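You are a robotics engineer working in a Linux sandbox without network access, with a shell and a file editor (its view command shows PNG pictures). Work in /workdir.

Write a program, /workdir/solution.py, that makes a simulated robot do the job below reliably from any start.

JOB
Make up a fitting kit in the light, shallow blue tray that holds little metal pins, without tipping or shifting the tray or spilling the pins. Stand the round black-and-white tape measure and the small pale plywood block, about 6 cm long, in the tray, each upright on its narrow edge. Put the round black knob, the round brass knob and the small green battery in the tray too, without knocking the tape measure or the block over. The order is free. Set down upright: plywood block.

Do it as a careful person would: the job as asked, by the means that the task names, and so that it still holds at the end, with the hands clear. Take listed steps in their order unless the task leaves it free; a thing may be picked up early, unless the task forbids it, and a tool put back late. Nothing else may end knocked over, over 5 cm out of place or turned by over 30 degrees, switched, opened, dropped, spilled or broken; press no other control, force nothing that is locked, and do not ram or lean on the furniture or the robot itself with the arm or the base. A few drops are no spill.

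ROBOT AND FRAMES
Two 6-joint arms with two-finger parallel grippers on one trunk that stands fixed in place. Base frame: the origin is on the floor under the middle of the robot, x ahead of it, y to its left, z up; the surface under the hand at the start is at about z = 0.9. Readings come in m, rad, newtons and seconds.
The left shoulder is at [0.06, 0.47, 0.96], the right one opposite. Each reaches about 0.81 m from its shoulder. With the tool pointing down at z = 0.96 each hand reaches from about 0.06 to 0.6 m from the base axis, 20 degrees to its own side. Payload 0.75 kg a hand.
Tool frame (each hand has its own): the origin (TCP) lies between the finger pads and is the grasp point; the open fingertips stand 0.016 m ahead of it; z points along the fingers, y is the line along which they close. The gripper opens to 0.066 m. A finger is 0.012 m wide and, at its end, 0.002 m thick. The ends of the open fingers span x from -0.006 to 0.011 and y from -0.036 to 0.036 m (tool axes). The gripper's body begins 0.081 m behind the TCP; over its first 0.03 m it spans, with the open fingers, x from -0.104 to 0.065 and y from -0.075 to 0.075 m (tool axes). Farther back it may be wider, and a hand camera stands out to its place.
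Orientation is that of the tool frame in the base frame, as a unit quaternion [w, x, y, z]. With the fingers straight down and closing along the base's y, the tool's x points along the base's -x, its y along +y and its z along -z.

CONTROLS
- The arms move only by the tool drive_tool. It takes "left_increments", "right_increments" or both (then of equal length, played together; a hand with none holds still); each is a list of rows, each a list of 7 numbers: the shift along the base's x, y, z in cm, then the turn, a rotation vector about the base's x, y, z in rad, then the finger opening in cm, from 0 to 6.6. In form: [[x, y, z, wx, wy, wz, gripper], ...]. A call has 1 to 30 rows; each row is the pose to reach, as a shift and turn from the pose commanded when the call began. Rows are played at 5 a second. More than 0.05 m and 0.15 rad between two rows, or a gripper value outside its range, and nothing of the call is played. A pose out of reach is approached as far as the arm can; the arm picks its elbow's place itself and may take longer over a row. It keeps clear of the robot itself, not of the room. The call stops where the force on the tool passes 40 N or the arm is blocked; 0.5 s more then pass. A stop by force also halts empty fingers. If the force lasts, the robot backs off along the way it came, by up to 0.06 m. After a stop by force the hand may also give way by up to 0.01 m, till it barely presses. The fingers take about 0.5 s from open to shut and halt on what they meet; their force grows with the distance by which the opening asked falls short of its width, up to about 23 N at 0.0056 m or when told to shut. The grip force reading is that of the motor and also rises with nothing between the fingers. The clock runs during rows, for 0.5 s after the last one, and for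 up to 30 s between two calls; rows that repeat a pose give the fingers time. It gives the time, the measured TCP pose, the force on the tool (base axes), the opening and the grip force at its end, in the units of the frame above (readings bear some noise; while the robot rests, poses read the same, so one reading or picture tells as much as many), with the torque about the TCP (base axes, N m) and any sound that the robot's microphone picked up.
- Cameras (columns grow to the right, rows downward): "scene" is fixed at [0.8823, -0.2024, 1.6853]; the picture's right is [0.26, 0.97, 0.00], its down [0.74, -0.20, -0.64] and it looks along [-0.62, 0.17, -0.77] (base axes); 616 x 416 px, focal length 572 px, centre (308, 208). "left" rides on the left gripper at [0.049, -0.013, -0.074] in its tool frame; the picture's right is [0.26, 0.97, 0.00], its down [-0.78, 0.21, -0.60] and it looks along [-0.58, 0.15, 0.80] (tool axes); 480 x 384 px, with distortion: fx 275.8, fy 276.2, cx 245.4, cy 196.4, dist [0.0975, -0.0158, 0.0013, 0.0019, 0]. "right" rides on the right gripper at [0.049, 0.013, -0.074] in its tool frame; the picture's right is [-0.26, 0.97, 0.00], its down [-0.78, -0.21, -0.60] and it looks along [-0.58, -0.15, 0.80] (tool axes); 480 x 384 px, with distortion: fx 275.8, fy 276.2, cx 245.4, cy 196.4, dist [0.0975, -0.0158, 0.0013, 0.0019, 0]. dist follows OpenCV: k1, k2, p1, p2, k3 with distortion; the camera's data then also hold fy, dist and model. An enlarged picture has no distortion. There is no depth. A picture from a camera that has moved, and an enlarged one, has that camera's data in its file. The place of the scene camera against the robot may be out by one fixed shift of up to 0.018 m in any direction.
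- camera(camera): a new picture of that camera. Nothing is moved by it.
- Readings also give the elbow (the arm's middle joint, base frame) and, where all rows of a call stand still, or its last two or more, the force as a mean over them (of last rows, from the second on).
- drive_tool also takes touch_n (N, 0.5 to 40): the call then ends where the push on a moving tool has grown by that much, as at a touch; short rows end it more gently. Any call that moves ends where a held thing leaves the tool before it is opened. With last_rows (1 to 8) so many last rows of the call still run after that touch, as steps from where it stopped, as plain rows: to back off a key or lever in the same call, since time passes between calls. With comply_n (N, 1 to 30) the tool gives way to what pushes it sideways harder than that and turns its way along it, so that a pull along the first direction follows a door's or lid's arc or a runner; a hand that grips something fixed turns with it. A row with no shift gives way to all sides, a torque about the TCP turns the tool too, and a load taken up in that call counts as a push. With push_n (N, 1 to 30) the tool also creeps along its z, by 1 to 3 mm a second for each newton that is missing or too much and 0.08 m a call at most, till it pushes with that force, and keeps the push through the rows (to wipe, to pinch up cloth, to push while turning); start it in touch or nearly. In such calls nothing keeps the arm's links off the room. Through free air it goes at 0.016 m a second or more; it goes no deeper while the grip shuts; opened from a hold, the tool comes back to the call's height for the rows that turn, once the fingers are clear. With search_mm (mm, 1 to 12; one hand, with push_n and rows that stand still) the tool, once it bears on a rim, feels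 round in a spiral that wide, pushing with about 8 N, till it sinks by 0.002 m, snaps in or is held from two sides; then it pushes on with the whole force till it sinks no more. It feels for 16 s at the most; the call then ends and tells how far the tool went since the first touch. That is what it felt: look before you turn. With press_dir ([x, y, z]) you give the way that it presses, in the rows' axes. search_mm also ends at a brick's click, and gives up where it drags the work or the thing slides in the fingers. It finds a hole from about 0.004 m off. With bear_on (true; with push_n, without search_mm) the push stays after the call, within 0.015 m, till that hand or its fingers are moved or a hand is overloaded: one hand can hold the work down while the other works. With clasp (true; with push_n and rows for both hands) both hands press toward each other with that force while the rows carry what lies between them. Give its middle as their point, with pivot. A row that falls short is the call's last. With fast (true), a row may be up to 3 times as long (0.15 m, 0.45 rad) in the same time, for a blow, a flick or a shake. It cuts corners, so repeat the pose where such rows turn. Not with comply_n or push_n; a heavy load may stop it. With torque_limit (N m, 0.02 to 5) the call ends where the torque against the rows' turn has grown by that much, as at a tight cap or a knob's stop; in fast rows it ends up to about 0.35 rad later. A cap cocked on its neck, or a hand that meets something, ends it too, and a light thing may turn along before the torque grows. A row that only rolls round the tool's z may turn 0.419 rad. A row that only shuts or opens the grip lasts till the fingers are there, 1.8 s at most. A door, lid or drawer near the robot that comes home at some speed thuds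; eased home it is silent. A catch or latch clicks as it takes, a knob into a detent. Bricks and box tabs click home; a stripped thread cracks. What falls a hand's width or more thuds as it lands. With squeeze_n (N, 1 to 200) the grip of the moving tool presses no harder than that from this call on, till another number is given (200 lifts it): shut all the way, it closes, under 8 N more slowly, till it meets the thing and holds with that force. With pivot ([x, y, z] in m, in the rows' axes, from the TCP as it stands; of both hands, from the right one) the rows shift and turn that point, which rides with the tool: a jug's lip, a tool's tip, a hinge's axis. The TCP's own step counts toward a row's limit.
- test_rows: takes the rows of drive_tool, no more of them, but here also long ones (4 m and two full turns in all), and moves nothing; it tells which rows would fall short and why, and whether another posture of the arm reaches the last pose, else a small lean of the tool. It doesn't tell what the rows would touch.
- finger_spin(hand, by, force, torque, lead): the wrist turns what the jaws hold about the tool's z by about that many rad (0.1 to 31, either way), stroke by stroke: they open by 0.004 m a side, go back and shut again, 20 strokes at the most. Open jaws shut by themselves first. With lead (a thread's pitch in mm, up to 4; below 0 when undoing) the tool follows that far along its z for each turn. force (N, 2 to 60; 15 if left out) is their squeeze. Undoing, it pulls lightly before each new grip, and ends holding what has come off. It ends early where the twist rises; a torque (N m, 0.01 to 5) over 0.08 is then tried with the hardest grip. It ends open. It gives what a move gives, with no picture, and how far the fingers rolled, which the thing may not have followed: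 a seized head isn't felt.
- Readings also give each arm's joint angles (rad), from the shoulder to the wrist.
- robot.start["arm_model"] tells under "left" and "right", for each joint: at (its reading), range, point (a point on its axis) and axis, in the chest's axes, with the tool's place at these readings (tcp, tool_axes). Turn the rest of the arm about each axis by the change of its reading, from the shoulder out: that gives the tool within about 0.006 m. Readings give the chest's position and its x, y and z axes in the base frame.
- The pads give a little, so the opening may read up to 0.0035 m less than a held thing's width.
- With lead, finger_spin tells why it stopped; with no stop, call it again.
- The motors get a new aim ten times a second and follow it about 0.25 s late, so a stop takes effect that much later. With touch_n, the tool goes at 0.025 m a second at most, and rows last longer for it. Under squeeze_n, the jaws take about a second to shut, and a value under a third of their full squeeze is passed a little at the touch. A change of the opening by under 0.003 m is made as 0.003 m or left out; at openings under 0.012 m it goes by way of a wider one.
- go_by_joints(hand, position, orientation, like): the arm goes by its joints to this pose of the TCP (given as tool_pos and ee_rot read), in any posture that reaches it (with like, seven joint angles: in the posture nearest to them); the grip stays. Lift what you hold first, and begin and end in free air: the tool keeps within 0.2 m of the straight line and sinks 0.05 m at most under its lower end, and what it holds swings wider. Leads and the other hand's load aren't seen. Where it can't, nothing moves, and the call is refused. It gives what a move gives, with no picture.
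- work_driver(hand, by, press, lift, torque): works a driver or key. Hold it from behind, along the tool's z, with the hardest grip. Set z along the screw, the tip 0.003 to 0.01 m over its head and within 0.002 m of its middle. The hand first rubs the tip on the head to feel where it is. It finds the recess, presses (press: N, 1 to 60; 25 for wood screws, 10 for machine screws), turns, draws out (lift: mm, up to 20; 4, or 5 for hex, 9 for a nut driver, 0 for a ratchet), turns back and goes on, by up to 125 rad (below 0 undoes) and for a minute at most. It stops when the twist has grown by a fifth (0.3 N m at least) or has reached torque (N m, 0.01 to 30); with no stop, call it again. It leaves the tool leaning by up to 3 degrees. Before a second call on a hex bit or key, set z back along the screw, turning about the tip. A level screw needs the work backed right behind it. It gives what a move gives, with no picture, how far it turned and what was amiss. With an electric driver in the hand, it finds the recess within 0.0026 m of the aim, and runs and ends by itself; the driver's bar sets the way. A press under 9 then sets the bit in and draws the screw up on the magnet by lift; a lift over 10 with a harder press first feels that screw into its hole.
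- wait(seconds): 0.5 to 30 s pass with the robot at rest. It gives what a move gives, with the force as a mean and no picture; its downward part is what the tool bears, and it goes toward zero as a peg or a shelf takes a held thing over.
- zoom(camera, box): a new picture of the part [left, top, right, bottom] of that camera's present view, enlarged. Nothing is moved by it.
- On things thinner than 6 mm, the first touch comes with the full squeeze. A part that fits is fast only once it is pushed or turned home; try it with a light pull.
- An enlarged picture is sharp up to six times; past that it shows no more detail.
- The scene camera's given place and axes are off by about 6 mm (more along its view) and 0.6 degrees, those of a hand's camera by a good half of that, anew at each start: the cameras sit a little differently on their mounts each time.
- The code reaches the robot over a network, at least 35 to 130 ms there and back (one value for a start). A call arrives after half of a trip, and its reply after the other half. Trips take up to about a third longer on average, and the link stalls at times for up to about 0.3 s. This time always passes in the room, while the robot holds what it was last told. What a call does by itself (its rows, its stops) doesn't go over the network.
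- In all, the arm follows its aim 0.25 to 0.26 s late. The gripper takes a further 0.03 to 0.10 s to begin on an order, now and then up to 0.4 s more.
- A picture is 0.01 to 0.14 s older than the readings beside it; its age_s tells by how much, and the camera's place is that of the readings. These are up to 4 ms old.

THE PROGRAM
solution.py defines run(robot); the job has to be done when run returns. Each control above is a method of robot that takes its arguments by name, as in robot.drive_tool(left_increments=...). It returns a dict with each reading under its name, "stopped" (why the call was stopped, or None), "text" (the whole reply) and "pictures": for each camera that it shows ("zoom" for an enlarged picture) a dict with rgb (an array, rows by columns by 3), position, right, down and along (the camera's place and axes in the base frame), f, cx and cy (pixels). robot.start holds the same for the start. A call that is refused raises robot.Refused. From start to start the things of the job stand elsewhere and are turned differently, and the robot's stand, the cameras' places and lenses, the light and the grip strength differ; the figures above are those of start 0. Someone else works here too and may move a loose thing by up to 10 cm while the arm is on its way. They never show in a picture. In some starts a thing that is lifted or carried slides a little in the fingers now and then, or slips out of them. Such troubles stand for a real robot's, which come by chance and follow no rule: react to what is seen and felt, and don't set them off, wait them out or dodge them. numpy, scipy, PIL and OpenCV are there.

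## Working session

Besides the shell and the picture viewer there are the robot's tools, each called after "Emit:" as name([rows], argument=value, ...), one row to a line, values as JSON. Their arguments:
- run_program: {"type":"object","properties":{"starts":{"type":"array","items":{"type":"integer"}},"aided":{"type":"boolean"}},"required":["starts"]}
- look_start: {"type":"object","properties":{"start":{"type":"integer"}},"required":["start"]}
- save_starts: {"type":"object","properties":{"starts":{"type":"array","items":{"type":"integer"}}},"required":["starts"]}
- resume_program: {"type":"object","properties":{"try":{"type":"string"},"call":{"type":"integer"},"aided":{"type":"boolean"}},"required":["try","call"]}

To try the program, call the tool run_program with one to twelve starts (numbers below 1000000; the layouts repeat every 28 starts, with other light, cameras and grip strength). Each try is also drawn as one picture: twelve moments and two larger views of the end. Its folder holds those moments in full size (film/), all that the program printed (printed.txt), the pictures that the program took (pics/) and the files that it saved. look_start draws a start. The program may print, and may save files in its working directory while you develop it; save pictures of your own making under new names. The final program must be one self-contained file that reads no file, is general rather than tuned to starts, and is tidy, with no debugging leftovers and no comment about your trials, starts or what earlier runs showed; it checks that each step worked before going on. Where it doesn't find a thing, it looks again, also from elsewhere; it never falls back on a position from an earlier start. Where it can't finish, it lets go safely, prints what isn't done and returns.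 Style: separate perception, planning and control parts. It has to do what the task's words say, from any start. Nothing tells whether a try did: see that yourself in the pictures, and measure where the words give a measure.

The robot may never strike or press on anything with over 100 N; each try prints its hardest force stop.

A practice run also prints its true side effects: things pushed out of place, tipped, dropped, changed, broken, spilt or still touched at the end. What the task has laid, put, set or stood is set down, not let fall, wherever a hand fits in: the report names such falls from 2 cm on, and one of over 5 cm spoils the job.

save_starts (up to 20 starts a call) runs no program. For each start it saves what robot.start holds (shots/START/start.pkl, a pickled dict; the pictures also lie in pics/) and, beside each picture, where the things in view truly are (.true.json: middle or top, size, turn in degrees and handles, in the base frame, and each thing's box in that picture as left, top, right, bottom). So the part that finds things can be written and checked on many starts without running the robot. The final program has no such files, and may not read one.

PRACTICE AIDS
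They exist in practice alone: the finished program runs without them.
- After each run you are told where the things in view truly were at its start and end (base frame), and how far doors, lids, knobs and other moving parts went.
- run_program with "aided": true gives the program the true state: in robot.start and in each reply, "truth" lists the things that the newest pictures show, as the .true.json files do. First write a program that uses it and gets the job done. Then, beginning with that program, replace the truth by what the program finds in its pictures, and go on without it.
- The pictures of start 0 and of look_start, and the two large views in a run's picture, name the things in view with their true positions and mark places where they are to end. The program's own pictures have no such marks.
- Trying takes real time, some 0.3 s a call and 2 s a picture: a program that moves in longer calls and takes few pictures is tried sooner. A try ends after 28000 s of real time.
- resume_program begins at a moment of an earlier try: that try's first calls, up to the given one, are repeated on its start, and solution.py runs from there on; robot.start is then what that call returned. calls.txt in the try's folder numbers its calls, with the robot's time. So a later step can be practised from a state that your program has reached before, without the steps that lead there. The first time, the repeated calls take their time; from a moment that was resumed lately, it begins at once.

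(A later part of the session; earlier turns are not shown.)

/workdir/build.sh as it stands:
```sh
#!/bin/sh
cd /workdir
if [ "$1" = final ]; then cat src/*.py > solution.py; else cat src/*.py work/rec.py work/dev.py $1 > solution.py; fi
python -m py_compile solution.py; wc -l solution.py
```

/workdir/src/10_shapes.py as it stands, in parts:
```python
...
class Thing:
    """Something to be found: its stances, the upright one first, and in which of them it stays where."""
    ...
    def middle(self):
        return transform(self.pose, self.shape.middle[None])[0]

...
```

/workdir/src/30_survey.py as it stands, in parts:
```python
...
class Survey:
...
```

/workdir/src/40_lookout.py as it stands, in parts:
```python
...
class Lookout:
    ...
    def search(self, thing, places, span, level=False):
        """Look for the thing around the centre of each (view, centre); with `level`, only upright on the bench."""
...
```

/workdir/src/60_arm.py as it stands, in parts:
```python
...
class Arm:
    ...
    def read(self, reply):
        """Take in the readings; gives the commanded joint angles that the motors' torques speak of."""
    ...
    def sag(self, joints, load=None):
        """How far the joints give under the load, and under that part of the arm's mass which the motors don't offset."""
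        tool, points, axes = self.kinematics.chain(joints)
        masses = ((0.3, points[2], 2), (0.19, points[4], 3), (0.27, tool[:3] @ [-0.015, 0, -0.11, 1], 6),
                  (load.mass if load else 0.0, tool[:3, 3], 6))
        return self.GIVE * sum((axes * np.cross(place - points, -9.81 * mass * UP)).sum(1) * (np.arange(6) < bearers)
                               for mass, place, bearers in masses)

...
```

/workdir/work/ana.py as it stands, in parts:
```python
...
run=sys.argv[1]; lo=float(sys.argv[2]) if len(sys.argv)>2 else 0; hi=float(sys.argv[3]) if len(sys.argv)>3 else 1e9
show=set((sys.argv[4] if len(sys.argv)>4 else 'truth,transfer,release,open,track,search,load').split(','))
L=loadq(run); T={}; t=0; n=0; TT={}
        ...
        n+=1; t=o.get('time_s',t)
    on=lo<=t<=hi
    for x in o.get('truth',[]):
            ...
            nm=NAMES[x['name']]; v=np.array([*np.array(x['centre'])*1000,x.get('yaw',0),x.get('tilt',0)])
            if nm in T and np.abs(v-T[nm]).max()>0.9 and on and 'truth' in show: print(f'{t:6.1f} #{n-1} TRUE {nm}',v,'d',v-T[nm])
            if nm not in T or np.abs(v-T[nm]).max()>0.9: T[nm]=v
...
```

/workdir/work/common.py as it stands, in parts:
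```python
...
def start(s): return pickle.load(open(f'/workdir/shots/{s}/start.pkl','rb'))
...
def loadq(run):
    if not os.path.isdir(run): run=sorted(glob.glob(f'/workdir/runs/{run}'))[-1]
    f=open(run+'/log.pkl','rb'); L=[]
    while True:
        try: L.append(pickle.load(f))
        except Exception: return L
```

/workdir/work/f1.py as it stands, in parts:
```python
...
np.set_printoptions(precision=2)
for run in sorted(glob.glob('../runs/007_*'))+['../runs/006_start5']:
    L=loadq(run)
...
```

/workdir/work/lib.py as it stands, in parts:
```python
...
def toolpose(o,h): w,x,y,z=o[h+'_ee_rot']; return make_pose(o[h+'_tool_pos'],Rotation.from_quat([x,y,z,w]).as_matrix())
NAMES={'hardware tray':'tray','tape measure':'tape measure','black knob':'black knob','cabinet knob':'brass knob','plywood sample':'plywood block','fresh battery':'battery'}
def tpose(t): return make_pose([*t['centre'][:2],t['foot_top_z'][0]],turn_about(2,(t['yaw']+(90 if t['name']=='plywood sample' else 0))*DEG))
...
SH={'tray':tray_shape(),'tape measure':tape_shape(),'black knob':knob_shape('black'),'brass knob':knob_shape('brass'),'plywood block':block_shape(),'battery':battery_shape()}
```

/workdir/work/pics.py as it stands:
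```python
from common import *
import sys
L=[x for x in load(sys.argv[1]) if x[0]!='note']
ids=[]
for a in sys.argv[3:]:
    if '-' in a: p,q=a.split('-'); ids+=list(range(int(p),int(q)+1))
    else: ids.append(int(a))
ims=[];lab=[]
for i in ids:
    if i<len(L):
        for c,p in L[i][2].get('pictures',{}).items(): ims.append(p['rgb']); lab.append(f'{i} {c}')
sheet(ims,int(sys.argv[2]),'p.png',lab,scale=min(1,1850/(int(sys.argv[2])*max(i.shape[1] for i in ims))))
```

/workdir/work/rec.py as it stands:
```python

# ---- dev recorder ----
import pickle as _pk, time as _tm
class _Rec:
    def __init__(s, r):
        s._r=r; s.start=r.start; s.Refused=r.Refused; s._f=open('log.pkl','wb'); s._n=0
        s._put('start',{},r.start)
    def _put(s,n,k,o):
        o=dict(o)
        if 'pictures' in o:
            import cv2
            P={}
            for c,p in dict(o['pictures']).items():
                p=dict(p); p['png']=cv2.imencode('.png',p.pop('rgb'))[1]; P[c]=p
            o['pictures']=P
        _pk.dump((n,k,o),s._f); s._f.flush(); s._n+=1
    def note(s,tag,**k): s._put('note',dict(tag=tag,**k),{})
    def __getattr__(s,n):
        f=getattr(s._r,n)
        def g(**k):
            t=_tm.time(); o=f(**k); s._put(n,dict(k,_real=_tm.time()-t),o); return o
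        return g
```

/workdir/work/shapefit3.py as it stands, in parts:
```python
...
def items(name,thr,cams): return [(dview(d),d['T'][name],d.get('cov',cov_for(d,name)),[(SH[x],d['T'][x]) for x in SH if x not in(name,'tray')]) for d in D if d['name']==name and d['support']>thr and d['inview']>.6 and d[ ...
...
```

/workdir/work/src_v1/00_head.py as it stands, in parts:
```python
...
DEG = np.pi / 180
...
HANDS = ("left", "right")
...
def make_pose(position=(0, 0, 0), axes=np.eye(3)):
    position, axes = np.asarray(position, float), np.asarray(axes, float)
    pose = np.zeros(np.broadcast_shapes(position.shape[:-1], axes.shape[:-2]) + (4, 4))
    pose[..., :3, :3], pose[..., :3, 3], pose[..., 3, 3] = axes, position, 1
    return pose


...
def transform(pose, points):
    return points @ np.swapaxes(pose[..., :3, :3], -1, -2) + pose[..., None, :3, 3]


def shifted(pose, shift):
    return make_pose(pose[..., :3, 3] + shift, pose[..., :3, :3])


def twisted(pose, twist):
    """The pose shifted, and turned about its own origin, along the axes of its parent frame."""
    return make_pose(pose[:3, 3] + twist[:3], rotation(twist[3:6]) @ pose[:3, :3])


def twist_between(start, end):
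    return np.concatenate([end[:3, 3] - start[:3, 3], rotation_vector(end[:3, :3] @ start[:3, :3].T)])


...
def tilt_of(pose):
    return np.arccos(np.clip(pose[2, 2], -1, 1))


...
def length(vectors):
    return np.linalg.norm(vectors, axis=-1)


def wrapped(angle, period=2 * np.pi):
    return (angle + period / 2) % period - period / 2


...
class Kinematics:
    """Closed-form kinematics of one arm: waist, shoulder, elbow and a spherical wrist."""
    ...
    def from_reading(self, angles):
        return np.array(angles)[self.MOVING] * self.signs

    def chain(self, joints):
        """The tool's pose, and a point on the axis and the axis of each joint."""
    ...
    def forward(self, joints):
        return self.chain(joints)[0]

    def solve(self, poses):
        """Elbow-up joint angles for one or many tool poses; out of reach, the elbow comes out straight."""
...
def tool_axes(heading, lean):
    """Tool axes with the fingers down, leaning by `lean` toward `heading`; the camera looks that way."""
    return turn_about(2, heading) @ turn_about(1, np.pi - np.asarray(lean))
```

```bash
cd /workdir/work; cat > f2.py <<'E'
from lib import *
L=loadq(sys.argv[1]); h=sys.argv[2]
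class R: start=L[0][2]
for c,p in R.start['pictures'].items(): p['rgb']=None
sv=Survey(R.start); a=Arm(R,sv,h); K=a.kinematics; C=K.forward(a.aim); n=-1
for i,(nm,k,o) in enumerate(L):
    n+=nm!='note'
    if nm=='drive_tool' and h+'_increments' in k:
        rows=np.array(k[h+'_increments'])[:,:6]/[100,100,100,1,1,1]; q0=a.joints
        C2=twisted(C,rows[-2]) if len(rows)>1 else C; C=twisted(C,rows[-1]); felt=a.read(o); sent=K.solve(C)
        e=L[i+1][1].get('err')
        print(n,'bend %.2f'%(a.joints[2]-K.straight),'dq',((a.joints-q0)[1:3]*1e3).round(),'relax',((sent-K.solve(C2))[1:3]*1e3).round(),'feltlead',((felt+a.sag(a.joints)-a.joints)[1:3]*1e3).round(),'felt-sent',((felt-sent)[1:3]*1e3).round(),'w',round(a.width*1000),'' if e is None else e[:3]*1000)
E
python f2.py 007_start8 right
```

```text
2 bend 1.46 dq [-556.  673.] relax [20. -7.] feltlead [ 3. -1.] felt-sent [-1.  0.] w 66 [-0.9  0.6  0.8]
47 bend 0.69 dq [ 855. -769.] relax [-14.   7.] feltlead [ 3. -0.] felt-sent [-5. 13.] w 66 [-0.2 -1.  -0.7]
50 bend 0.74 dq [-28.  52.] relax [27. -9.] feltlead [-4. -5.] felt-sent [-3. -1.] w 66 [-0.1 -1.6 -4.1]
53 bend 1.06 dq [-201.  321.] relax [27. -8.] feltlead [ 2. -8.] felt-sent [-1. -0.] w 66 [-0.1  0.2 -1.1]
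56 bend 0.97 dq [ 58. -91.] relax [-16.   7.] feltlead [ 2. -3.] felt-sent [ 4. -1.] w 66 [-0.4  0.6 -1.7]
59 bend 0.93 dq [ 28. -48.] relax [-15.   6.] feltlead [ 2. -4.] felt-sent [-1.  3.] w 66 [-0.3 -0.2 -0.1]
62 bend 1.45 dq [-709.  527.] relax [21. -7.] feltlead [ 2. -1.] felt-sent [-7.  9.] w 66 [-2.3  0.2  0.5]
182 bend 1.49 dq [382.  34.] relax [-12.   6.] feltlead [ 3. -6.] felt-sent [0. 1.] w 66 [-0.4  2.3 -0.3]
190 bend 1.60 dq [ 32. 112.] relax [-12.  -6.] feltlead [ 1. -1.] felt-sent [ 1. -1.] w 66 [ 1.1 -0.4  0.4]
193 bend 1.60 dq [0. 0.] relax [0. 0.] feltlead [-2.  1.] felt-sent [-1.  1.] w 46 
194 bend 1.60 dq [14.  5.] relax [-11.  -7.] feltlead [ 5. -3.] felt-sent [ 4. -2.] w 46 [ 2.  -2.   1.1]
195 bend 1.61 dq [0. 9.] relax [ 0. -8.] feltlead [-5. -9.] felt-sent [-5. -0.] w 46 [-0.3 -1.  -1.8]
196 bend 1.61 dq [ 0. -7.] relax [-0.  7.] feltlead [-2. -3.] felt-sent [-3. -0.] w 46 [-0.1  0.6  0.6]
197 bend 1.60 dq [57. -7.] relax [-11.   7.] feltlead [-1.  2.] felt-sent [-0.  1.] w 46 [1.3 1.1 1. ]
198 bend 1.60 dq [18.  4.] relax [-11.  -5.] feltlead [2. 2.] felt-sent [2. 6.] w 46 [-0.2 -0.5 -1. ]
199 bend 1.60 dq [ 0. -2.] relax [0. 0.] feltlead [9. 0.] felt-sent [9. 3.] w 30 
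200 bend 1.50 dq [ -68. -105.] relax [20.  5.] feltlead [-2. -7.] felt-sent [-1.  3.] w 30 [-0.8  0.  -1. ]
201 bend 0.44 dq [  635. -1056.] relax [-12.   6.] feltlead [ 7. -5.] felt-sent [1. 3.] w 30 [-0.7  0.4  5. ]
210 bend 0.46 dq [-5. 18.] relax [26. -6.] feltlead [10. -5.] felt-sent [  9. -10.] w 30 [-1.   1.9  5.6]
211 bend 0.46 dq [9. 1.] relax [-13.  -8.] feltlead [-4. -0.] felt-sent [ 5. -7.] w 30 [ 1.2  0.3 -0.7]
212 bend 0.63 dq [-14. 168.] relax [24. -9.] feltlead [-4. -3.] felt-sent [3. 4.] w 30 [ 0.7 -0.1 -4. ]
215 bend 0.64 dq [ 0. 12.] relax [ 0. -8.] feltlead [ 4. -7.] felt-sent [  8. -12.] w 30 [1.2 1.  3.5]
216 bend 0.65 dq [ 0. 11.] relax [-13.  -8.] feltlead [1. 1.] felt-sent [ 5. -3.] w 30 [0.7 0.3 2.8]
217 bend 0.66 dq [-2. 10.] relax [-13.  -8.] feltlead [0. 5.] felt-sent [1. 4.] w 30 [1.6 1.6 5.2]
218 bend 0.66 dq [0. 0.] relax [0. 0.] feltlead [-0.  1.] felt-sent [ 1. -1.] w 42 
219 bend 0.59 dq [ -5. -71.] relax [25.  8.] feltlead [-3. -5.] felt-sent [-1.  2.] w 42 [-0.4 -0.6 -1.3]
220 bend 0.33 dq [  50. -262.] relax [-13.   9.] feltlead [-9.  1.] felt-sent [-1. -2.] w 42 [ 0.8  0.8 -1.4]
221 bend 1.46 dq [-1113.  1138.] relax [16. -7.] feltlead [-3.  2.] felt-sent [-2.  2.] w 42 [-0.3  0.1  1.3]
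222 bend 1.46 dq [0. 0.] relax [0. 0.] feltlead [ 2. -3.] felt-sent [ 3. -2.] w 66 
229 bend 2.25 dq [-131.  783.] relax [-6. -8.] feltlead [8. 4.] felt-sent [9. 3.] w 66 [0.3 0.1 2.1]
237 bend 2.28 dq [30. 35.] relax [-6. -8.] feltlead [ 3. -2.] felt-sent [ 6. -5.] w 66 [-0.3  0.7  0.5]
240 bend 2.28 dq [0. 0.] relax [0. 0.] feltlead [ 4. -2.] felt-sent [ 6. -4.] w 51 
241 bend 2.27 dq [50. -8.] relax [-7.  9.] feltlead [-2.  6.] felt-sent [1. 3.] w 51 [-0.9  1.2  0.7]
242 bend 2.28 dq [0. 3.] relax [-7. -9.] feltlead [ 2. -3.] felt-sent [ 4. -3.] w 51 [-0.2 -0.7 -0.7]
243 bend 2.27 dq [ 2. -3.] relax [-8.  8.] feltlead [1. 3.] felt-sent [5. 0.] w 51 [0.  0.6 0.6]
244 bend 2.24 dq [146. -30.] relax [-8.  8.] feltlead [ 3. -6.] felt-sent [-1. -2.] w 51 [-1.8 -0.8  0.4]
245 bend 2.22 dq [ 62. -23.] relax [-10.   9.] feltlead [2. 4.] felt-sent [5. 4.] w 51 [ 0.3  0.7 -0.3]
246 bend 2.22 dq [ 0. -1.] relax [0. 0.] feltlead [ 2. -1.] felt-sent [ 5. -1.] w 32 
247 bend 2.12 dq [-126. -105.] relax [17. 10.] feltlead [-4. -2.] felt-sent [ 5. -2.] w 32 [0.5 1.6 0.5]
248 bend 0.44 dq [ 1110. -1674.] relax [-15.   8.] feltlead [10. -6.] felt-sent [3. 2.] w 32 [ 0.5 -3.1  8.2]
257 bend 0.49 dq [ 0. 44.] relax [ 28. -10.] feltlead [-10.  -9.] felt-sent [ 2. -2.] w 32 [ 0.5 -0.8 -3.7]
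258 bend 0.47 dq [  0. -20.] relax [29.  9.] feltlead [-8.  1.] felt-sent [  5. -11.] w 32 [0.2 1.2 3.8]
259 bend 0.48 dq [ 0. 14.] relax [30. -7.] feltlead [-9. -5.] felt-sent [ 5. -5.] w 32 [ 0.4  0.3 -1.3]
260 bend 0.61 dq [  5. 130.] relax [-18.  -8.] feltlead [-11.  -2.] felt-sent [0. 3.] w 32 [ 0.3 -0.5 -0.9]
263 bend 0.51 dq [ 30. -96.] relax [-18.   6.] feltlead [-4. -4.] felt-sent [ 5. -2.] w 32 [-0.  -0.4  1.9]
264 bend 0.53 dq [ 9. 15.] relax [-19.  -7.] feltlead [-14.  -3.] felt-sent [1. 1.] w 32 [ 0.  -0.4 -3.3]
265 bend 0.54 dq [ 0. 13.] relax [31. -6.] feltlead [-22.   1.] felt-sent [-9. 10.] w 32 [-1.1  0.5 -4.1]
266 bend 0.54 dq [-2.  3.] relax [31.  0.] feltlead [-8. -6.] felt-sent [1. 1.] w 32 [-1.6  1.1 -0.8]
267 bend 0.54 dq [ 0. -2.] relax [-19.  -7.] feltlead [-2. -4.] felt-sent [ 6. -6.] w 32 [-0.4  0.8  3.3]
268 bend 0.54 dq [0. 0.] relax [0. 0.] feltlead [-2. -3.] felt-sent [ 5. -5.] w 44 
269 bend 0.47 dq [ -7. -68.] relax [31.  7.] feltlead [-7.  4.] felt-sent [-7.  9.] w 44 [0.3 0.3 0.1]
270 bend 0.34 dq [  16. -136.] relax [-19.   8.] feltlead [-1.  2.] felt-sent [-0. -3.] w 44 [ 0.3 -0.5  2.1]
271 bend 1.46 dq [-1194.  1122.] relax [0. 0.] feltlead [-17.   7.] felt-sent [ 3. -1.] w 44 
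272 bend 1.46 dq [0. 0.] relax [22. -6.] feltlead [2. 4.] felt-sent [-0.  2.] w 44 [2.  0.3 2.4]
273 bend 1.46 dq [0. 0.] relax [0. 0.] feltlead [8. 1.] felt-sent [ 5. -1.] w 66 
```

```bash
cd /workdir/work; cat > f3.py <<'E'
from lib import *
D=[]
for ri,run in enumerate(sum([sorted(glob.glob('../runs/'+a)) for a in sys.argv[1:]],[])):
    L=loadq(run)
    if len(L)<300: continue
    class R: start=L[0][2]
    sv=Survey(R.start)
    for h in HANDS:
        a=Arm(R,sv,h); K=a.kinematics; C=K.forward(a.aim); rec=[]; name=None
        for i,(nm,k,o) in enumerate(L):
            if nm=='note' and k['tag']=='transfer': name=k['name']
            if nm=='drive_tool' and h+'_increments' in k:
                if o['stopped']: break
                rows=np.array(k[h+'_increments'])[:,:6]/[100,100,100,1,1,1]; q0=a.joints
                C2=twisted(C,rows[-2]) if len(rows)>1 else C; C=twisted(C,rows[-1]); felt=a.read(o)
                nx=L[i+1][1]
                rec.append((C2,C,K.forward(felt),a.joints,q0,nx.get('tag')=='move' and nx['learn'],name if k[h+'_increments'][-1][6]==0 else None,nx.get('speed')))
        off=np.median([twist_between(r[1],r[2]) for r in rec],0)*[1,1,1,0,0,0]
        for C2,C,F,q,q0,ok,ld,sp in rec:
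            if ok:
                t=K.solve(twisted(C2,off)); d=np.sign(t-K.solve(twisted(C,off)))*(np.abs(t-K.solve(twisted(C,off)))>[.001,.004,.003,.001,.001,.001])
                D.append(dict(run=run[8:]+h[0],lag=(t-q)*1e3,d=d,dq=(q-q0)*1e3,g=a.sag(q)*1e3,u=(a.sag(q,Thing('',[],1.0))-a.sag(q))*1e3,ld=ld,sp=sp,bend=q[2]-K.straight,reach=length((K.chain(q)[1][4]-K.shoulder)[:2])))
pickle.dump(D,open('lag.pkl','wb'))
im=np.full((800,1600,3),255,np.uint8)
for n,j in enumerate((1,2,4,0)):
    G=np.array([d['g'][j] if j else d['reach'] for d in D]); lo,hi=G.min(),G.max(); s=(7,20,30,60)[n]
    for y in range(-50,51,5): cv2.line(im,(n*400,400-y*s),(n*400+395,400-y*s),(220,220,220)); cv2.putText(im,str(y),(n*400,400-y*s),0,.4,(0,0,0))
    cv2.putText(im,f'j{j} {lo:.1f}..{hi:.1f}',(n*400+100,20),0,.6,(0,0,0))
    for d,g in zip(D,G):
        if d['d'][j]*d['dq'][j]>3: cv2.circle(im,(int(n*400+30+360*(g-lo)/(hi-lo)),int(400-d['lag'][j]*s)),2,(0,0,255) if d['ld']=='tape measure' else (0,160,0) if d['ld'] else (255,0,0) if d['sp']>.1 else (0,0,0),-1 if d['d'][j]>0 else 1)
cv2.imwrite('p.png',im)
E
python f3.py '007_*' '006*'
```

```text
(no output)
```

View /workdir/work/p.png

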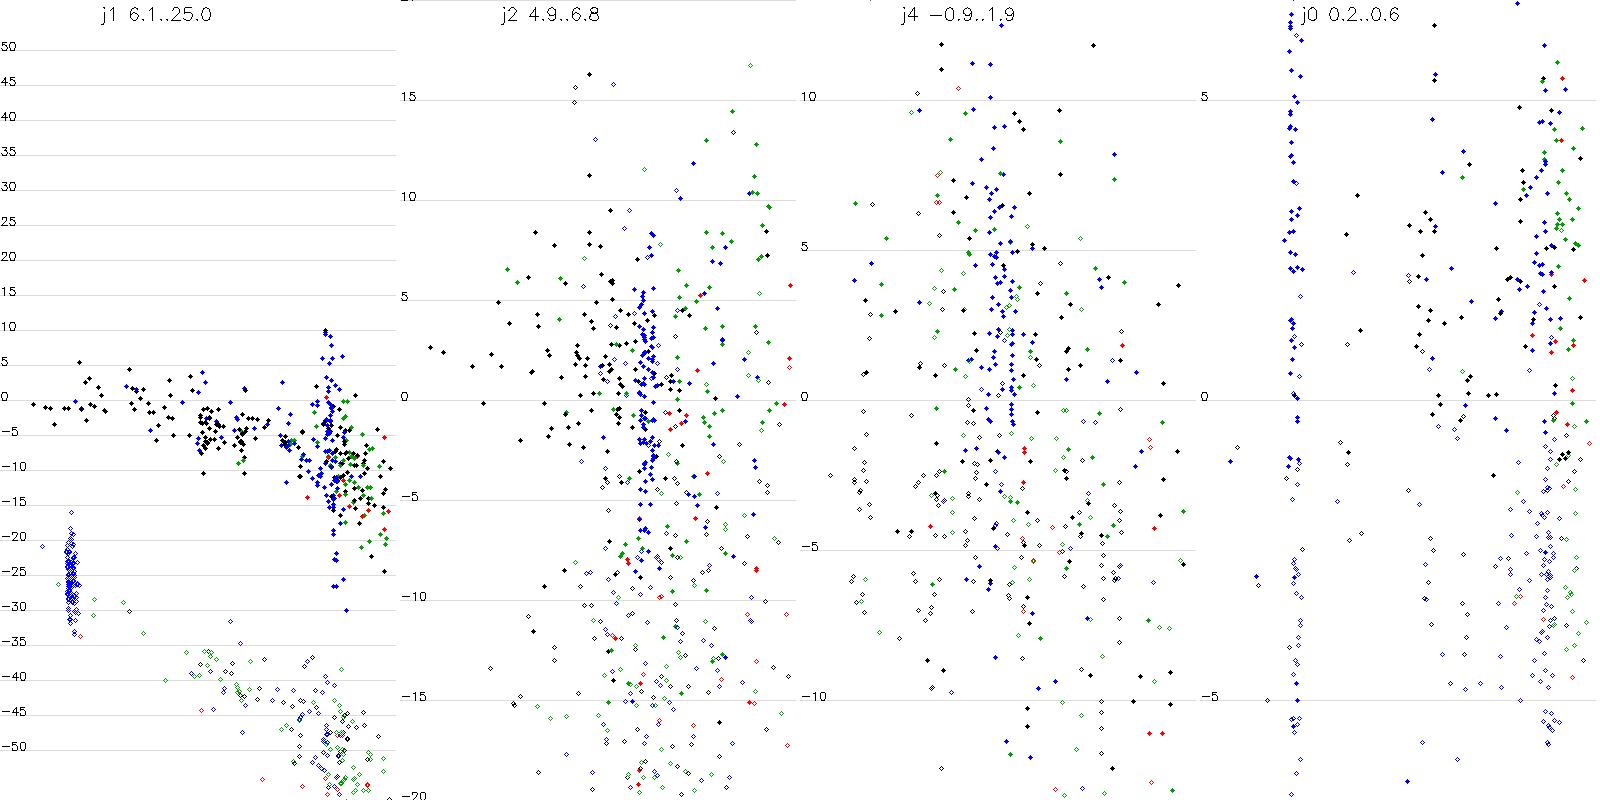

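```bash
cd /workdir; cat > work/ex4.py <<'E'

def run(robot):
    np.set_printoptions(precision=1,suppress=True)
    st=dict(robot.start); st.setdefault('arm_model',AM); st.setdefault('chest position',CP)
    for h in ('right','left'):
        K=Kinematics(st,h); q=K.from_reading(st[h+'_joint angles']); C=K.forward(q)
        def go(P,n,hold=1):
            nonlocal C,q
            tw=twist_between(C,P); rows=[[*map(float,tw*s*[100,100,100,1,1,1]),0 if h=='right' else 6.6] for s in [*np.linspace(0,1,n+1)[1:]]+[1]*hold]
            o=robot.drive_tool(**{h+'_increments':rows}); q=K.from_reading(o[h+'_joint angles']); C=K.forward(q) if o['stopped'] else P
            u=K.chain(q)[1][4]-K.shoulder; u/=length(u)
            return f"{q[2]-K.straight:.2f}:{np.dot(o[h+'_wrist_force'],u):.0f}{'!' if o['stopped'] else ''}"
        if h=='left': go(make_pose([.5,.3,1.08],tool_axes(-.3,0)),15)
        else: print(go(shifted(C,[-.008,-.008,.02]),4),go(shifted(C,[-.008,-.008,.02]),4))
        def at(b):
            u=C[:3,3]-C[:3,2]*K.hand-K.shoulder; return shifted(C,u/length(u)*(.6058*np.cos(b/2)-length(u)))
        print(h,'out',[go(at(b),3) for b in (.45,.35,.28)])
        print(h,'in',[go(at(b),3) for b in (.36,.44,.52,.6,.68,.76,.84,.92,1.05)])
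        print(h,'out',[go(at(b),3) for b in (.9,.8,.7,.6,.5,.42,.35)])
        print(h,'fast in',go(at(1.0),3))
E
python - <<'E'
import sys; sys.path.insert(0,'work')
from common import *
s=loadq('007_start6')[0][2]
open('work/ex4.py','a').write(f"AM={json.loads(json.dumps(s['arm_model'],default=lambda x:x.tolist()))}\nCP={list(map(float,s['chest position']))}\n")
E
./build.sh work/ex4.py; sed -n 76,80p runs/007_start6/calls.txt
```

```text
1826 solution.py
76 143.7 s drive_tool
77 146.6 s drive_tool
78 150.2 s drive_tool
79 150.3 s camera
80 150.5 s zoom
```

Emit:
resume_program(try="007_start6", call=78)

```text
start 6: the program ran to its end; ended at 215 s after 43 calls; force stops 3, the hardest at 40 N; side effects: black knob is still touched; picture: runs/008_start6/film.png
truly, at the start (base frame, m): tape measure middle [0.39, -0.229, 0.933], turned -106.0 degrees; hardware tray top [0.449, 0.001, 0.903], turned -5.0 degrees; plywood sample middle [0.409, 0.195, 0.925], turned 42.0 degrees; fresh battery middle [0.495, 0.344, 0.908], turned 174.0 degrees; hardware tray middle [0.449, 0.001, 0.917], turned -3.0 degrees; black knob middle [0.331, -0.129, 0.916], turned 2.0 degrees; cabinet knob middle [0.301, -0.317, 0.916], turned 73.0 degrees; shelf pin middle [0.371, -0.036, 0.906], turned -27.0 degrees; shelf pin middle [0.376, 0.02, 0.906], turned -7.0 degrees; shelf pin middle [0.405, -0.039, 0.906], turned -9.0 degrees; shelf pin middle [0.373, -0.008, 0.906], turned -5.0 degrees; shelf pin middle [0.41, 0.017, 0.906], turned -8.0 degrees; shelf pin middle [0.44, -0.041, 0.906], turned 11.0 degrees; shelf pin middle [0.408, -0.011, 0.906], turned -30.0 degrees; shelf pin middle [0.442, -0.013, 0.906], turned 21.0 degrees; shelf pin middle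 [0.474, -0.044, 0.906], turned 14.0 degrees
truly, at the end (base frame, m): tape measure middle [0.39, -0.229, 0.933], turned -106.0 degrees; hardware tray top [0.442, -0.035, 0.903], turned -17.0 degrees; plywood sample middle [0.409, 0.195, 0.925], turned 42.0 degrees; fresh battery middle [0.495, 0.344, 0.908], turned 174.0 degrees; hardware tray middle [0.442, -0.035, 0.917], turned -15.0 degrees; black knob middle [0.439, -0.08, 0.935], turned 42.0 degrees; shelf pin middle [0.424, -0.074, 0.906], turned -1.0 degrees; shelf pin middle [0.457, -0.084, 0.906], turned 2.0 degrees; shelf pin middle [0.432, -0.047, 0.906], turned 9.0 degrees; shelf pin middle [0.465, -0.057, 0.906], turned 9.0 degrees; shelf pin middle [0.391, -0.064, 0.906], turned -21.0 degrees; shelf pin middle [0.491, -0.093, 0.906], turned 12.0 degrees; shelf pin middle [0.399, -0.038, 0.906], turned -42.0 degrees; shelf pin middle [0.499, -0.066, 0.906], turned -15.0 degrees; shelf pin middle [0.407, -0.011, 0.906], turned -20.0 degrees; shelf pin middle [0.358, -0.054, 0.906], turned -39.0 degrees
truly, parts that move: wood screw slides from 0 (shut) to 14 (open) mm: 0 at the start, 0 to 0 on the way, 0 at the end
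0.42:35 0.44:29
right out ['0.44:27', '0.36:-37', '0.29:-36']
right in ['0.34:-26!', '0.41:-35!', '0.49:-34!', '0.58:38', '0.67:35', '0.75:33', '0.83:31', '0.91:29', '1.04:27']
right out ['0.91:-27', '0.80:-29', '0.71:-30', '0.60:-33', '0.51:-36', '0.42:-38', '0.35:-37']
right fast in 0.99:26
left out ['0.46:-34', '0.37:-35', '0.29:-30']
left in ['0.35:30', '0.43:38', '0.52:36', '0.60:34', '0.68:30', '0.76:30', '0.84:28', '0.91:26', '1.05:23']
left out ['0.92:-24', '0.82:-28', '0.72:-29', '0.61:-31', '0.52:-33', '0.44:-35', '0.37:-35']
left fast in 1.00:25
```

```bash
cd /workdir/work; cat > summ.py <<'E'
from lib import *
SN={'tray':'tray','tape measure':'tape','black knob':'blk','brass knob':'brs','plywood block':'ply','battery':'bat'}
for run in sum([sorted(glob.glob('../runs/'+a),key=lambda s:(len(s),s)) for a in sys.argv[1:]],[]):
    L=loadq(run)
    if len(L)<100: continue
    T={}; n=-1; out=[]; cur=None; held=False; rel=None; tool=None; pend=None; tray0=None; falses=[]
    for i,(name,k,o) in enumerate(L):
        n+=name!='note'
        for x in o.get('truth',[]):
            if x['name'] in NAMES and 'centre' in x:
                nm=NAMES[x['name']]; v=np.array([*np.array(x['centre'])*1000,x.get('yaw',0),x.get('tilt',0)])
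                if nm in T:
                    d=v-T[nm]; d[3]=wrapped(d[3],360)*('knob' not in nm)
                    if pend==nm and name=='drive_tool': out.append(f'drop{d[:3].round().astype(int)}t{T[nm][4]:.0f}>{v[4]:.0f}'.replace('  ',' ')); pend=None; T[nm]=v
                    elif nm==cur and held: T[nm]=v
                    elif np.abs(d).max()>1.9: out.append(f'#{n}:{SN[nm].upper()}{d.round().astype(int).tolist()}'.replace(' ','')); T[nm]=v
                else: T[nm]=v
        if name=='drive_tool' and o['stopped']: out.append(f"#{n}:STOP({o['stopped'][30:60]})")
        if name=='note':
            g=k['tag']
            if g=='transfer': cur=k['name']; out.append(f"\n   #{n} {SN[cur]} {k['hand'][0]}{round(np.arccos(-k['grip'][2,2])/DEG)}{'' if k['into'] else ' STOPOVER'} c{[round(float(c),1) for _,_,c in k['layout']]}".replace(', ',','))
            if g=='open' and k['to']==0: held=True; rel=None; out.append(f"w{k['width']*1000:.1f}")
            if g=='release': held=False; pend=cur
            if g=='move' and held and cur in T:
                r=(T[cur][:3]-k['pose'][:3,3]*1000)@k['pose'][:3,:3]
                if rel is None: rel=r
                elif length(r-rel)>3.5: out.append(f'#{n}:slide{(r-rel).round().astype(int).tolist()}t{T[cur][4]:.0f}'.replace(' ','')); rel=r
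            if g=='confirm' and k['ok'] is False: out.append(f"-{SN[k['name']]}{k['cam'][0]}{n}")
            if g=='search' and n>32: out.append(f"#{n}:search({SN[k['name']]},{k['ok']},{k['est'] and k['est'][0]})")
    print(run[8:],' '.join(out))
E
python summ.py '007_*'
```

```text
007_start2 
   #61 brs r30 c[0.7,1.2,1.1,1.5,3.6] w30.5 drop[0 0 0]t1>0 
   #105 blk l30 c[1.1,1.1,1.7,3.7] #115:BLK[105,-34,-3,0,70] -blks117 -blkl117 -blks126 #128:search(blk,True,1) 
   #131 blk r5 STOPOVER c[8.4,1.2,1.7,3.7] -blkr139 w30.5 #152:slide[2,4,1]t71 drop[1 0 0]t73>70 
   #179 blk l20 c[5.4,1.1,1.7,3.7] #198:BLK[0,-1,2,0,0] w30.5 #200:slide[0,-5,2]t69 drop[ 7 -1 -10]t67>70 
   #228 ply l0 c[1.0,1.7,3.8] w16.8 #249:slide[5,5,-1]t1 drop[0 0 0]t1>0 
   #277 bat l35 c[1.6,4.7] w24.9 #296:slide[-1,8,2]t3 drop[0 0 0]t1>0 
   #325 tape r25 STOPOVER c[4.5] w31.6 #346:STOP( the force on the tool passed ) #356:STOP( the force on the tool passed )
007_start3 
   #59 bat l30 c[1.1,0.9,1.2,4.0,4.3] w25.0 #87:STOP(the force on the tool passed i) #88:STOP(the force on the tool passed i)
007_start6 
   #59 blk r25 c[0.9,0.4,1.2,1.1,0.8] w30.5 #87:STOP( the force on the tool passed ) #88:STOP( the force on the tool passed )
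007_start7 
   #64 bat l5 STOPOVER c[4.2,0.8,0.7,1.8,0.3] w24.9 #82:slide[-5,-2,0]t1 drop[ 0 0 -1]t0>0 
   #111 bat r35 STOPOVER c[4.2,0.8,0.8,1.6,0.3] w24.9 #131:slide[2,-3,2]t0 drop[ 0 0 -1]t0>0 
   #158 bat r35 c[1.4,0.8,0.8,1.6,0.3] w24.9 #177:slide[1,3,2]t4 drop[-1 0 -2]t4>0 
   #207 blk r20 c[0.8,0.8,1.7,0.4] w30.7 #228:slide[-4,1,4]t0 drop[1 0 0]t0>0 
   #255 brs r25 c[0.7,1.8,0.4] w30.4 #273:slide[-10,-5,6]t0 drop[0 0 0]t0>0 
   #300 ply r35 c[1.8,0.4] w16.8 #320:slide[5,-3,-1]t1 drop[0 0 0]t1>0 
   #347 tape r10 c[0.4] w31.6 #369:slide[-7,0,-2]t0 drop[0 0 0]t0>1 -tapes392 #397:search(tape,True,0)
007_start8 
   #68 blk l35 c[1.3,1.0,0.6,1.5,1.4] #78:BLK[-11,69,0,0,0] -blks80 -blkl80 -blks89 #91:search(blk,True,0) 
   #91 blk l35 c[1.3,1.0,0.6,1.5,1.3] w30.4 drop[0 0 0]t0>0 
   #137 bat l20 c[1.0,0.5,1.4,1.3] w25.0 -blkl163 drop[ 0 0 -3]t1>0 
   #181 brs r30 c[0.6,1.4,1.4] w30.4 -blkr209 drop[1 0 0]t0>0 
   #228 tape r55 c[1.6,1.4] w31.6 drop[ 0 0 -2]t2>1 
   #279 ply l5 c[1.3] w16.8 #301:slide[4,3,-2]t1 drop[0 0 0]t1>0
007_start9 
   #63 bat l10 c[0.9,1.0,1.3,1.9,0.9] w24.9 #85:slide[-2,-4,1]t0 drop[0 0 0]t0>0 
   #111 brs r45 c[0.9,1.4,2.0,1.0] w30.4 #132:STOP(: the held thing left the tool) drop[0 0 0]t0>0 
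   #142 brs r45 c[0.9,1.3,2.0,1.0] w30.7 drop[ 1 0 -7]t0>0 
   #193 blk l35 c[1.2,2.2,0.9] w30.4 #231:BAT[2,0,0,0,0] drop[0 0 0]t1>0 
   #243 ply l35 c[2.1,1.0] -brsl250 w16.8 drop[0 0 0]t0>0 
   #289 tape r45 c[1.0] w31.6 drop[ 1 2 -3]t6>1 -tapes333 #338:search(tape,False,0) -tapel344 #344:search(tape,False,0)
007_start10 
   #59 bat l30 c[1.0,1.1,0.5,1.9,0.4] w24.9 #80:slide[-4,-1,1]t1 drop[ 0 0 -1]t0>1 
   #106 brs r25 c[1.8,0.6,1.8,0.5] w30.7 #127:slide[3,-4,4]t1 #145:TRAY[1,2,0,0,0] drop[0 0 0]t0>0 
   #157 blk r20 c[0.6,1.7,0.5] w30.7 #176:slide[1,-4,0]t1 drop[ 0 0 -2]t1>0 
   #206 ply l25 c[1.8,0.5] w16.8 #227:slide[5,3,2]t2 -blkl235 drop[0 0 0]t0>0 
   #256 tape r15 c[0.5] w31.6 #275:slide[6,-4,5]t1 drop[-1 0 -2]t2>1
007_start11 
   #62 brs r10 c[0.7,0.9,0.5,1.2,0.3] w30.4 #91:slide[4,-2,0]t1 drop[0 0 0]t1>0 
   #108 bat l10 c[0.9,0.5,1.1,0.3] w25.0 #126:slide[3,-3,1]t1 drop[0 0 0]t0>0 
   #153 blk r20 c[0.5,1.1,0.3] w30.4 drop[0 0 0]t0>0 
   #198 ply l5 c[1.2,0.3] w16.6 #216:slide[1,-5,-1]t0 drop[0 0 0]t1>0 
   #244 tape r20 c[0.3] #263:TAPE[2,0,0,-1,0] w31.7 #274:slide[0,0,4]t5 drop[ 0 2 -5]t8>1 
   #290 tape r10 c[0.3] -blkr298 -blkl307 #307:search(blk,False,0) -blkl310 #310:search(blk,False,0) -blkr313 #313:search(blk,False,0) -blkr315 #315:search(blk,False,0) #326:search(blk,False,0) -blkl328 #328:search(blk,False,0) -blkl331 #331:search(blk,False,0) -blkr334 #334:search(blk,False,0) 
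   #337 tape r10 c[0.3] -blkr345 #356:TAPE[2,1,0,0,0] w31.7 drop[ 0 0 -2]t4>1 -blkl387 #387:search(blk,False,0) -blkl390 #390:search(blk,False,0) -blkr393 #393:search(blk,False,0) -blkr395 #395:search(blk,False,0) #406:search(blk,False,0) -blkl408 #408:search(blk,False,0) -blkl411 #411:search(blk,False,0) -blkr414 #414:search(blk,False,0)
```

```bash
cd /workdir/work; python - <<'E'
s=open('ana.py').read()
s=s.replace("on=lo<=t<=hi","on=lo<=n-1<=hi").replace("{t:6.1f} ","")
open('ana.py','w').write(s)
E
python ana.py 007_start7 268 288 truth,move,load,track,release | cut -c1-190;  python ana.py 007_start9 128 134 truth,drive | cut -c1-260; python ana.py 007_start9 172 181 truth,move,load,release | cut -c1-160; python ana.py 007_start11 258 279 truth,move,load,release | cut -c1-160
```

```text
#268 move right 0.04 [ 422.1 -488.1  959.4] err [ 0.1 -0.3  0.6 -0.2 -0.2 -0.1]
#269 move right 0.05 [ 412.8 -490.6  937.3] err [ 0.3  0.8  0.1 -0.  -0.1  0.2]
#270 move right 0.02 [ 409.5 -493.   930.9] err [ 0.2 -0.4  0.9  0.1 -0.1 -0.1]
#271 TRUE brass knob [ 400. -494.  916.  161.    0.] d [ 0. -1.  0.  0.  0.]
#272 TRUE brass knob [ 400. -494.  973.  161.    0.] d [ 0.  0. 57.  0.  0.]
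#272 move right 0.05 [ 409.1 -493.2  987.5] err [-0.5  0.  -0.3 -0.  -0.  -0.1]
#273 TRUE brass knob [542. -75. 966.  19.   0.] d [ 142.  419.   -7. -142.    0.]
#273 move right 0.12 [543.5 -78.3 990.2] err [ 0.1 -2.1  2.4 -0.2 -0.  -0. ]
#275 load brass knob [546.4 -73.  952.1] mid [546.2 -73.3 968.1] tilt 1.3 w 30.7 slide [-1.9  0.3  7.1 -0.1  1.4 -0.2]
#281 track right moved [] tray[ 2.6 -0.6 -0. ] tape[ 4.9 -2.  -0.3] ply[ 2.6 -0.4 -0.1] bat[ 2.8 -0.5 -1.3] blk[ 2.7 -0.2 -1. ]
#282 TRUE brass knob [541. -73. 952.  20.   1.] d [ -1.   2. -14.   1.   1.]
#282 move right 0.04 [542.  -77.  977.6] err [-0.9 -0.  -3.7 -0.4  0.2  0.1]
#283 TRUE brass knob [544. -72. 957.  20.   1.] d [3. 1. 5. 0. 0.]
#283 move right 0.04 [544.1 -77.1 982.1] err [ 1.3 -0.1  0.8  0.1 -0.2 -0.1]
#284 TRUE brass knob [542. -72. 927.  20.   1.] d [ -2.   0. -30.   0.   0.]
#284 move right 0.05 [543.2 -77.1 952.9] err [ 0.4 -0.1  1.4  0.1 -0.2 -0.1]
#286 load brass knob [546.  -72.1 911.5] mid [545.8 -72.3 927.5] tilt 0.8 w 30.4 slide [-1.7  0.1  3.  -0.1 -0.5 -0. ]
#287 TRUE brass knob [542. -71. 922.  20.   1.] d [ 0.  1. -5.  0.  0.]
#287 move right 0.04 [542.4 -76.7 948.2] err [-0.4  0.3 -1.7 -0.1  0.1  0.1]
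#288 TRUE brass knob [543. -71. 920.  20.   1.] d [ 1.  0. -2.  0.  0.]
#288 move right 0.02 [543.3 -76.1 946.9] err [ 0.6  0.9  2.   0.2 -0.2 -0.1]
#128 drive right 8 [ 470.  -334.2  935.4] [-2.2  2.7 -0.2] 0.0461 None
#129 drive right 8 [ 472.6 -327.   929.8] [-5.9  0.7  0.3] 0.0461 None
#130 drive right 6 [ 472.9 -328.8  928.3] [-4.7 -0.8  0.7] 0.0461 None
#131 drive right 3 [ 473.  -328.8  928.4] [-4.4  0.   0.2] 0.0304 None
#132 TRUE brass knob [ 478. -330.  916. -177.    0.] d [1. 0. 0. 0. 0.]
#132 drive right 11 [ 475.5 -329.7  985.1] [-4.6  0.4 -2.3] 0.0 stopped in row 10 (right hand): the held thing left the tool; the commanded pose is now the measured one
#133 drive right 3 [ 475.6 -329.7  985.2] [-5.1  0.1 -2.5] 0.0429 None
#134 drive right 8 [ 475.3 -331.1 1006.7] [2.1 0.3 0.3] 0.0429 None
#172 TRUE brass knob [ 516.   62.  969. -160.    0.] d [1. 0. 5. 0. 0.]
#172 move right 0.04 [512.9  60.3 983.8] err [ 0.6 -1.4 -1.8 -0.1  0.2  0.1]
#173 TRUE brass knob [ 517.   62.  970. -160.    1.] d [1. 0. 1. 0. 1.]
#173 move right 0.04 [512.8  60.3 984.4] err [ 0.5 -1.3 -1.2 -0.   0.4 -0.1]
#174 TRUE brass knob [ 514.   63.  928. -160.    0.] d [ -3.   1. -42.   0.  -1.]
#174 move right 0.05 [511.3  61.9 943.6] err [-1.   0.2 -2.1 -0.2 -0.2  0.2]
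#176 load brass knob [512.6  64.5 911.4] mid [512.6  64.3 927.4] tilt 0.6 w 30.4 slide [-0.3  0.  -0.2 -0.1 -0.8  0.3]
#177 TRUE brass knob [ 517.   64.  928. -160.    0.] d [3. 1. 0. 0. 0.]
#177 move right 0.04 [513.9  62.4 942.1] err [ 1.6  0.4  1.6 -0.1 -0.1  0. ]
#178 TRUE brass knob [ 514.   66.  927. -160.    0.] d [-3.  2. -1.  0.  0.]
#178 move right 0.04 [511.   64.4 941.8] err [-1.3  2.4  1.4  0.3 -0.1  0.2]
#179 TRUE brass knob [ 516.   62.  925. -160.    0.] d [ 2. -4. -2.  0.  0.]
#179 move right 0.04 [512.6  60.9 940.4] err [ 0.3 -1.1 -0.1 -0.2  0.2  0.1]
#180 TRUE brass knob [ 513.   63.  925. -160.    0.] d [-3.  1.  0.  0.  0.]
#180 move right 0.04 [510.1  62.  938.9] err [-2.2  0.  -1.5 -0.1  0.1 -0.1]
#181 TRUE brass knob [ 516.   63.  922. -160.    0.] d [ 3.  0. -3.  0.  0.]
#181 move right 0.02 [512.5  61.8 936.5] err [ 0.2 -0.2  1.   0.1  0.   0. ]
#258 move right 0.04 [ 518.2 -131.9  991.4] err [-1.6  0.2 -1.   0.   0.2  0.2]
#259 move right 0.04 [ 519.6 -132.5  993.9] err [-0.2 -0.5  1.5 -0.1 -0.1 -0.2]
#260 move right 0.04 [ 518.8 -132.1  991.3] err [-1.  -0.1 -1.1 -0.1  0.   0.3]
#261 move right 0.05 [ 519.3 -120.4  959.4] err [-0.6  0.4 -2.1 -0.1  0.2  0.1]
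#262 move right 0.02 [ 519.9 -116.4  950.1] err [-0.   0.6 -1.1  0.   0.3 -0. ]
#263 TRUE tape measure [ 519. -113.  933.   90.    1.] d [ 2.  0.  0. -1.  0.]
#264 TRUE tape measure [ 520. -113.  990.   90.    0.] d [ 1.  0. 57.  0. -1.]
#264 move right 0.05 [ 522.  -116.2 1007.7] err [ 0.9  0.4 -0.9  0.1 -0.1 -0.3]
#265 TRUE tape measure [414. -37. 986.  91.   0.] d [-106.   76.   -4.    1.    0.]
#265 move right 0.12 [ 415.8  -39.6 1006.8] err [ 0.9 -0.5 -1.5 -0.1  0.2 -0.2]
#267 load tape measure [415.4 -42.4 952. ] mid [415.5 -39.2 986.3] tilt 4.9 w 31.7 slide [ 4.   0.3  2.3 -0.2  4.7 -0.4]
#270 TRUE tape measure [413. -37. 986.  91.   0.] d [-1.  0.  0.  0.  0.]
#274 TRUE tape measure [412. -35. 976.  91.   5.] d [ -1.   2. -10.   0.   5.]
#274 move right 0.04 [414.4 -40.8 997. ] err [-0.8 -0.2 -1.9 -0.2  0.3 -0. ]
#275 TRUE tape measure [413. -35. 948.  91.   5.] d [  1.   0. -28.   0.   0.]
#275 move right 0.05 [415.1 -40.3 969.2] err [-0.1  0.4  1.  -0.1  0.1  0.1]
#277 load tape measure [415.3 -39.8 914.5] mid [415.  -37.8 948.9] tilt 2.9 w 31.7 slide [ 1.2 -0.6 -0.8  0.5  2.8 -0.5]
#278 TRUE tape measure [412. -35. 942.  91.   8.] d [-1.  0. -6.  0.  3.]
#278 move right 0.04 [414.1 -42.  962.8] err [-1.1 -0.1 -0.2  0.2  0.1 -0. ]
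#279 TRUE tape measure [413. -35. 942.  91.   8.] d [1. 0. 0. 0. 0.]
#279 move right 0.02 [415.3 -41.2 963.1] err [ 0.1  0.7  5.2  0.4 -0.3 -0. ]
#279 release tape measure [415.2 -37.7 908.6] mid [415.1 -37.7 943. ] tilt 0.5 w 31.7 slide 
```

```bash
cd /workdir/work; cat > loads.py <<'E'
from lib import *
R={}
for run in sum([sorted(glob.glob('../runs/'+a),key=lambda s:(len(s),s)) for a in sys.argv[1:]],[]):
    T={}; n=-1; off=np.zeros(3)
    for name,k,o in loadq(run):
        n+=name!='note'
        for x in o.get('truth',[]):
            if x['name'] in NAMES and 'centre' in x: T[NAMES[x['name']]]=x
        if name=='note' and k['tag']=='track': off=(k['est']['tray'][1]-tpose(T['tray']))[:3,3]
        if name=='note' and k['tag']=='load0': l0=k['load']
        if name=='note' and k['tag']=='load':
            P=k['tool']@k['load']; x=T[k['name']]; m=SH[k['name']].middle[None]
            if x.get('tilt',0)<40: R.setdefault(k['name'],[]).append((run.split('start')[1]+f'#{n}',*((transform(P,m)[0]-x['centre']-off)*1e3),tilt_of(P)/DEG,x.get('tilt',0),length(transform(k['load'],SH[k['name']].hold[None])-transform(l0,SH[k['name']].hold[None]))[0]*1e3))
for a,r in R.items():
    v=np.array([x[1:] for x in r]); print(a,len(r),'rms',np.sqrt((v[:,:3]**2).mean(0)),'meanz %.1f'%v[:,2].mean(),'tilt est/true',v[:,3:5].mean(0))
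    for x in r:
        if length(np.array(x[1:4]))>3.5 or abs(x[4]-x[5])>3 or x[6]>4.5: print('    ',x[0],np.array(x[1:]))
E
python loads.py '007_*'; python pics.py 007_start11 4 266 267 298 307 310 313 315 387; cp p.png p1.png; python pics.py 007_start9 3 333 338 344
```

```text
brass knob 12 rms [1.9 1.4 1.8] meanz -1.1 tilt est/true [0.9 0.5]
     2#91 [-4.7 -2.7  0.   2.2  1.   3.1]
     7#275 [1.6 2.3 2.1 1.3 0.  7.3]
plywood block 12 rms [1.1 0.9 1.4] meanz -1.1 tilt est/true [0.8 0.8]
battery 17 rms [0.6 0.9 1.2] meanz -1.1 tilt est/true [0.9 1.1]
tape measure 13 rms [1.1 2.4 2.5] meanz 0.3 tilt est/true [2.2 1.5]
     8#262 [-2.4  0.2 -5.6  4.8  1.   6. ]
     9#312 [-1.6  0.3 -1.   5.5  1.   2. ]
     9#322 [-1.2  1.3  2.2  0.4  6.   0. ]
     11#267 [-0.9 -0.8  0.2  4.9  0.   3.6]
     11#360 [-0.1 -6.7  5.4  0.8  1.   1.9]
     11#372 [-0.1 -4.5  3.2  3.9  0.   4.2]
black knob 11 rms [0.7 0.8 2.1] meanz -1.7 tilt est/true [0.5 0.3]
     10#188 [ 0.2  2.  -3.8  1.   1.   1.6]
```

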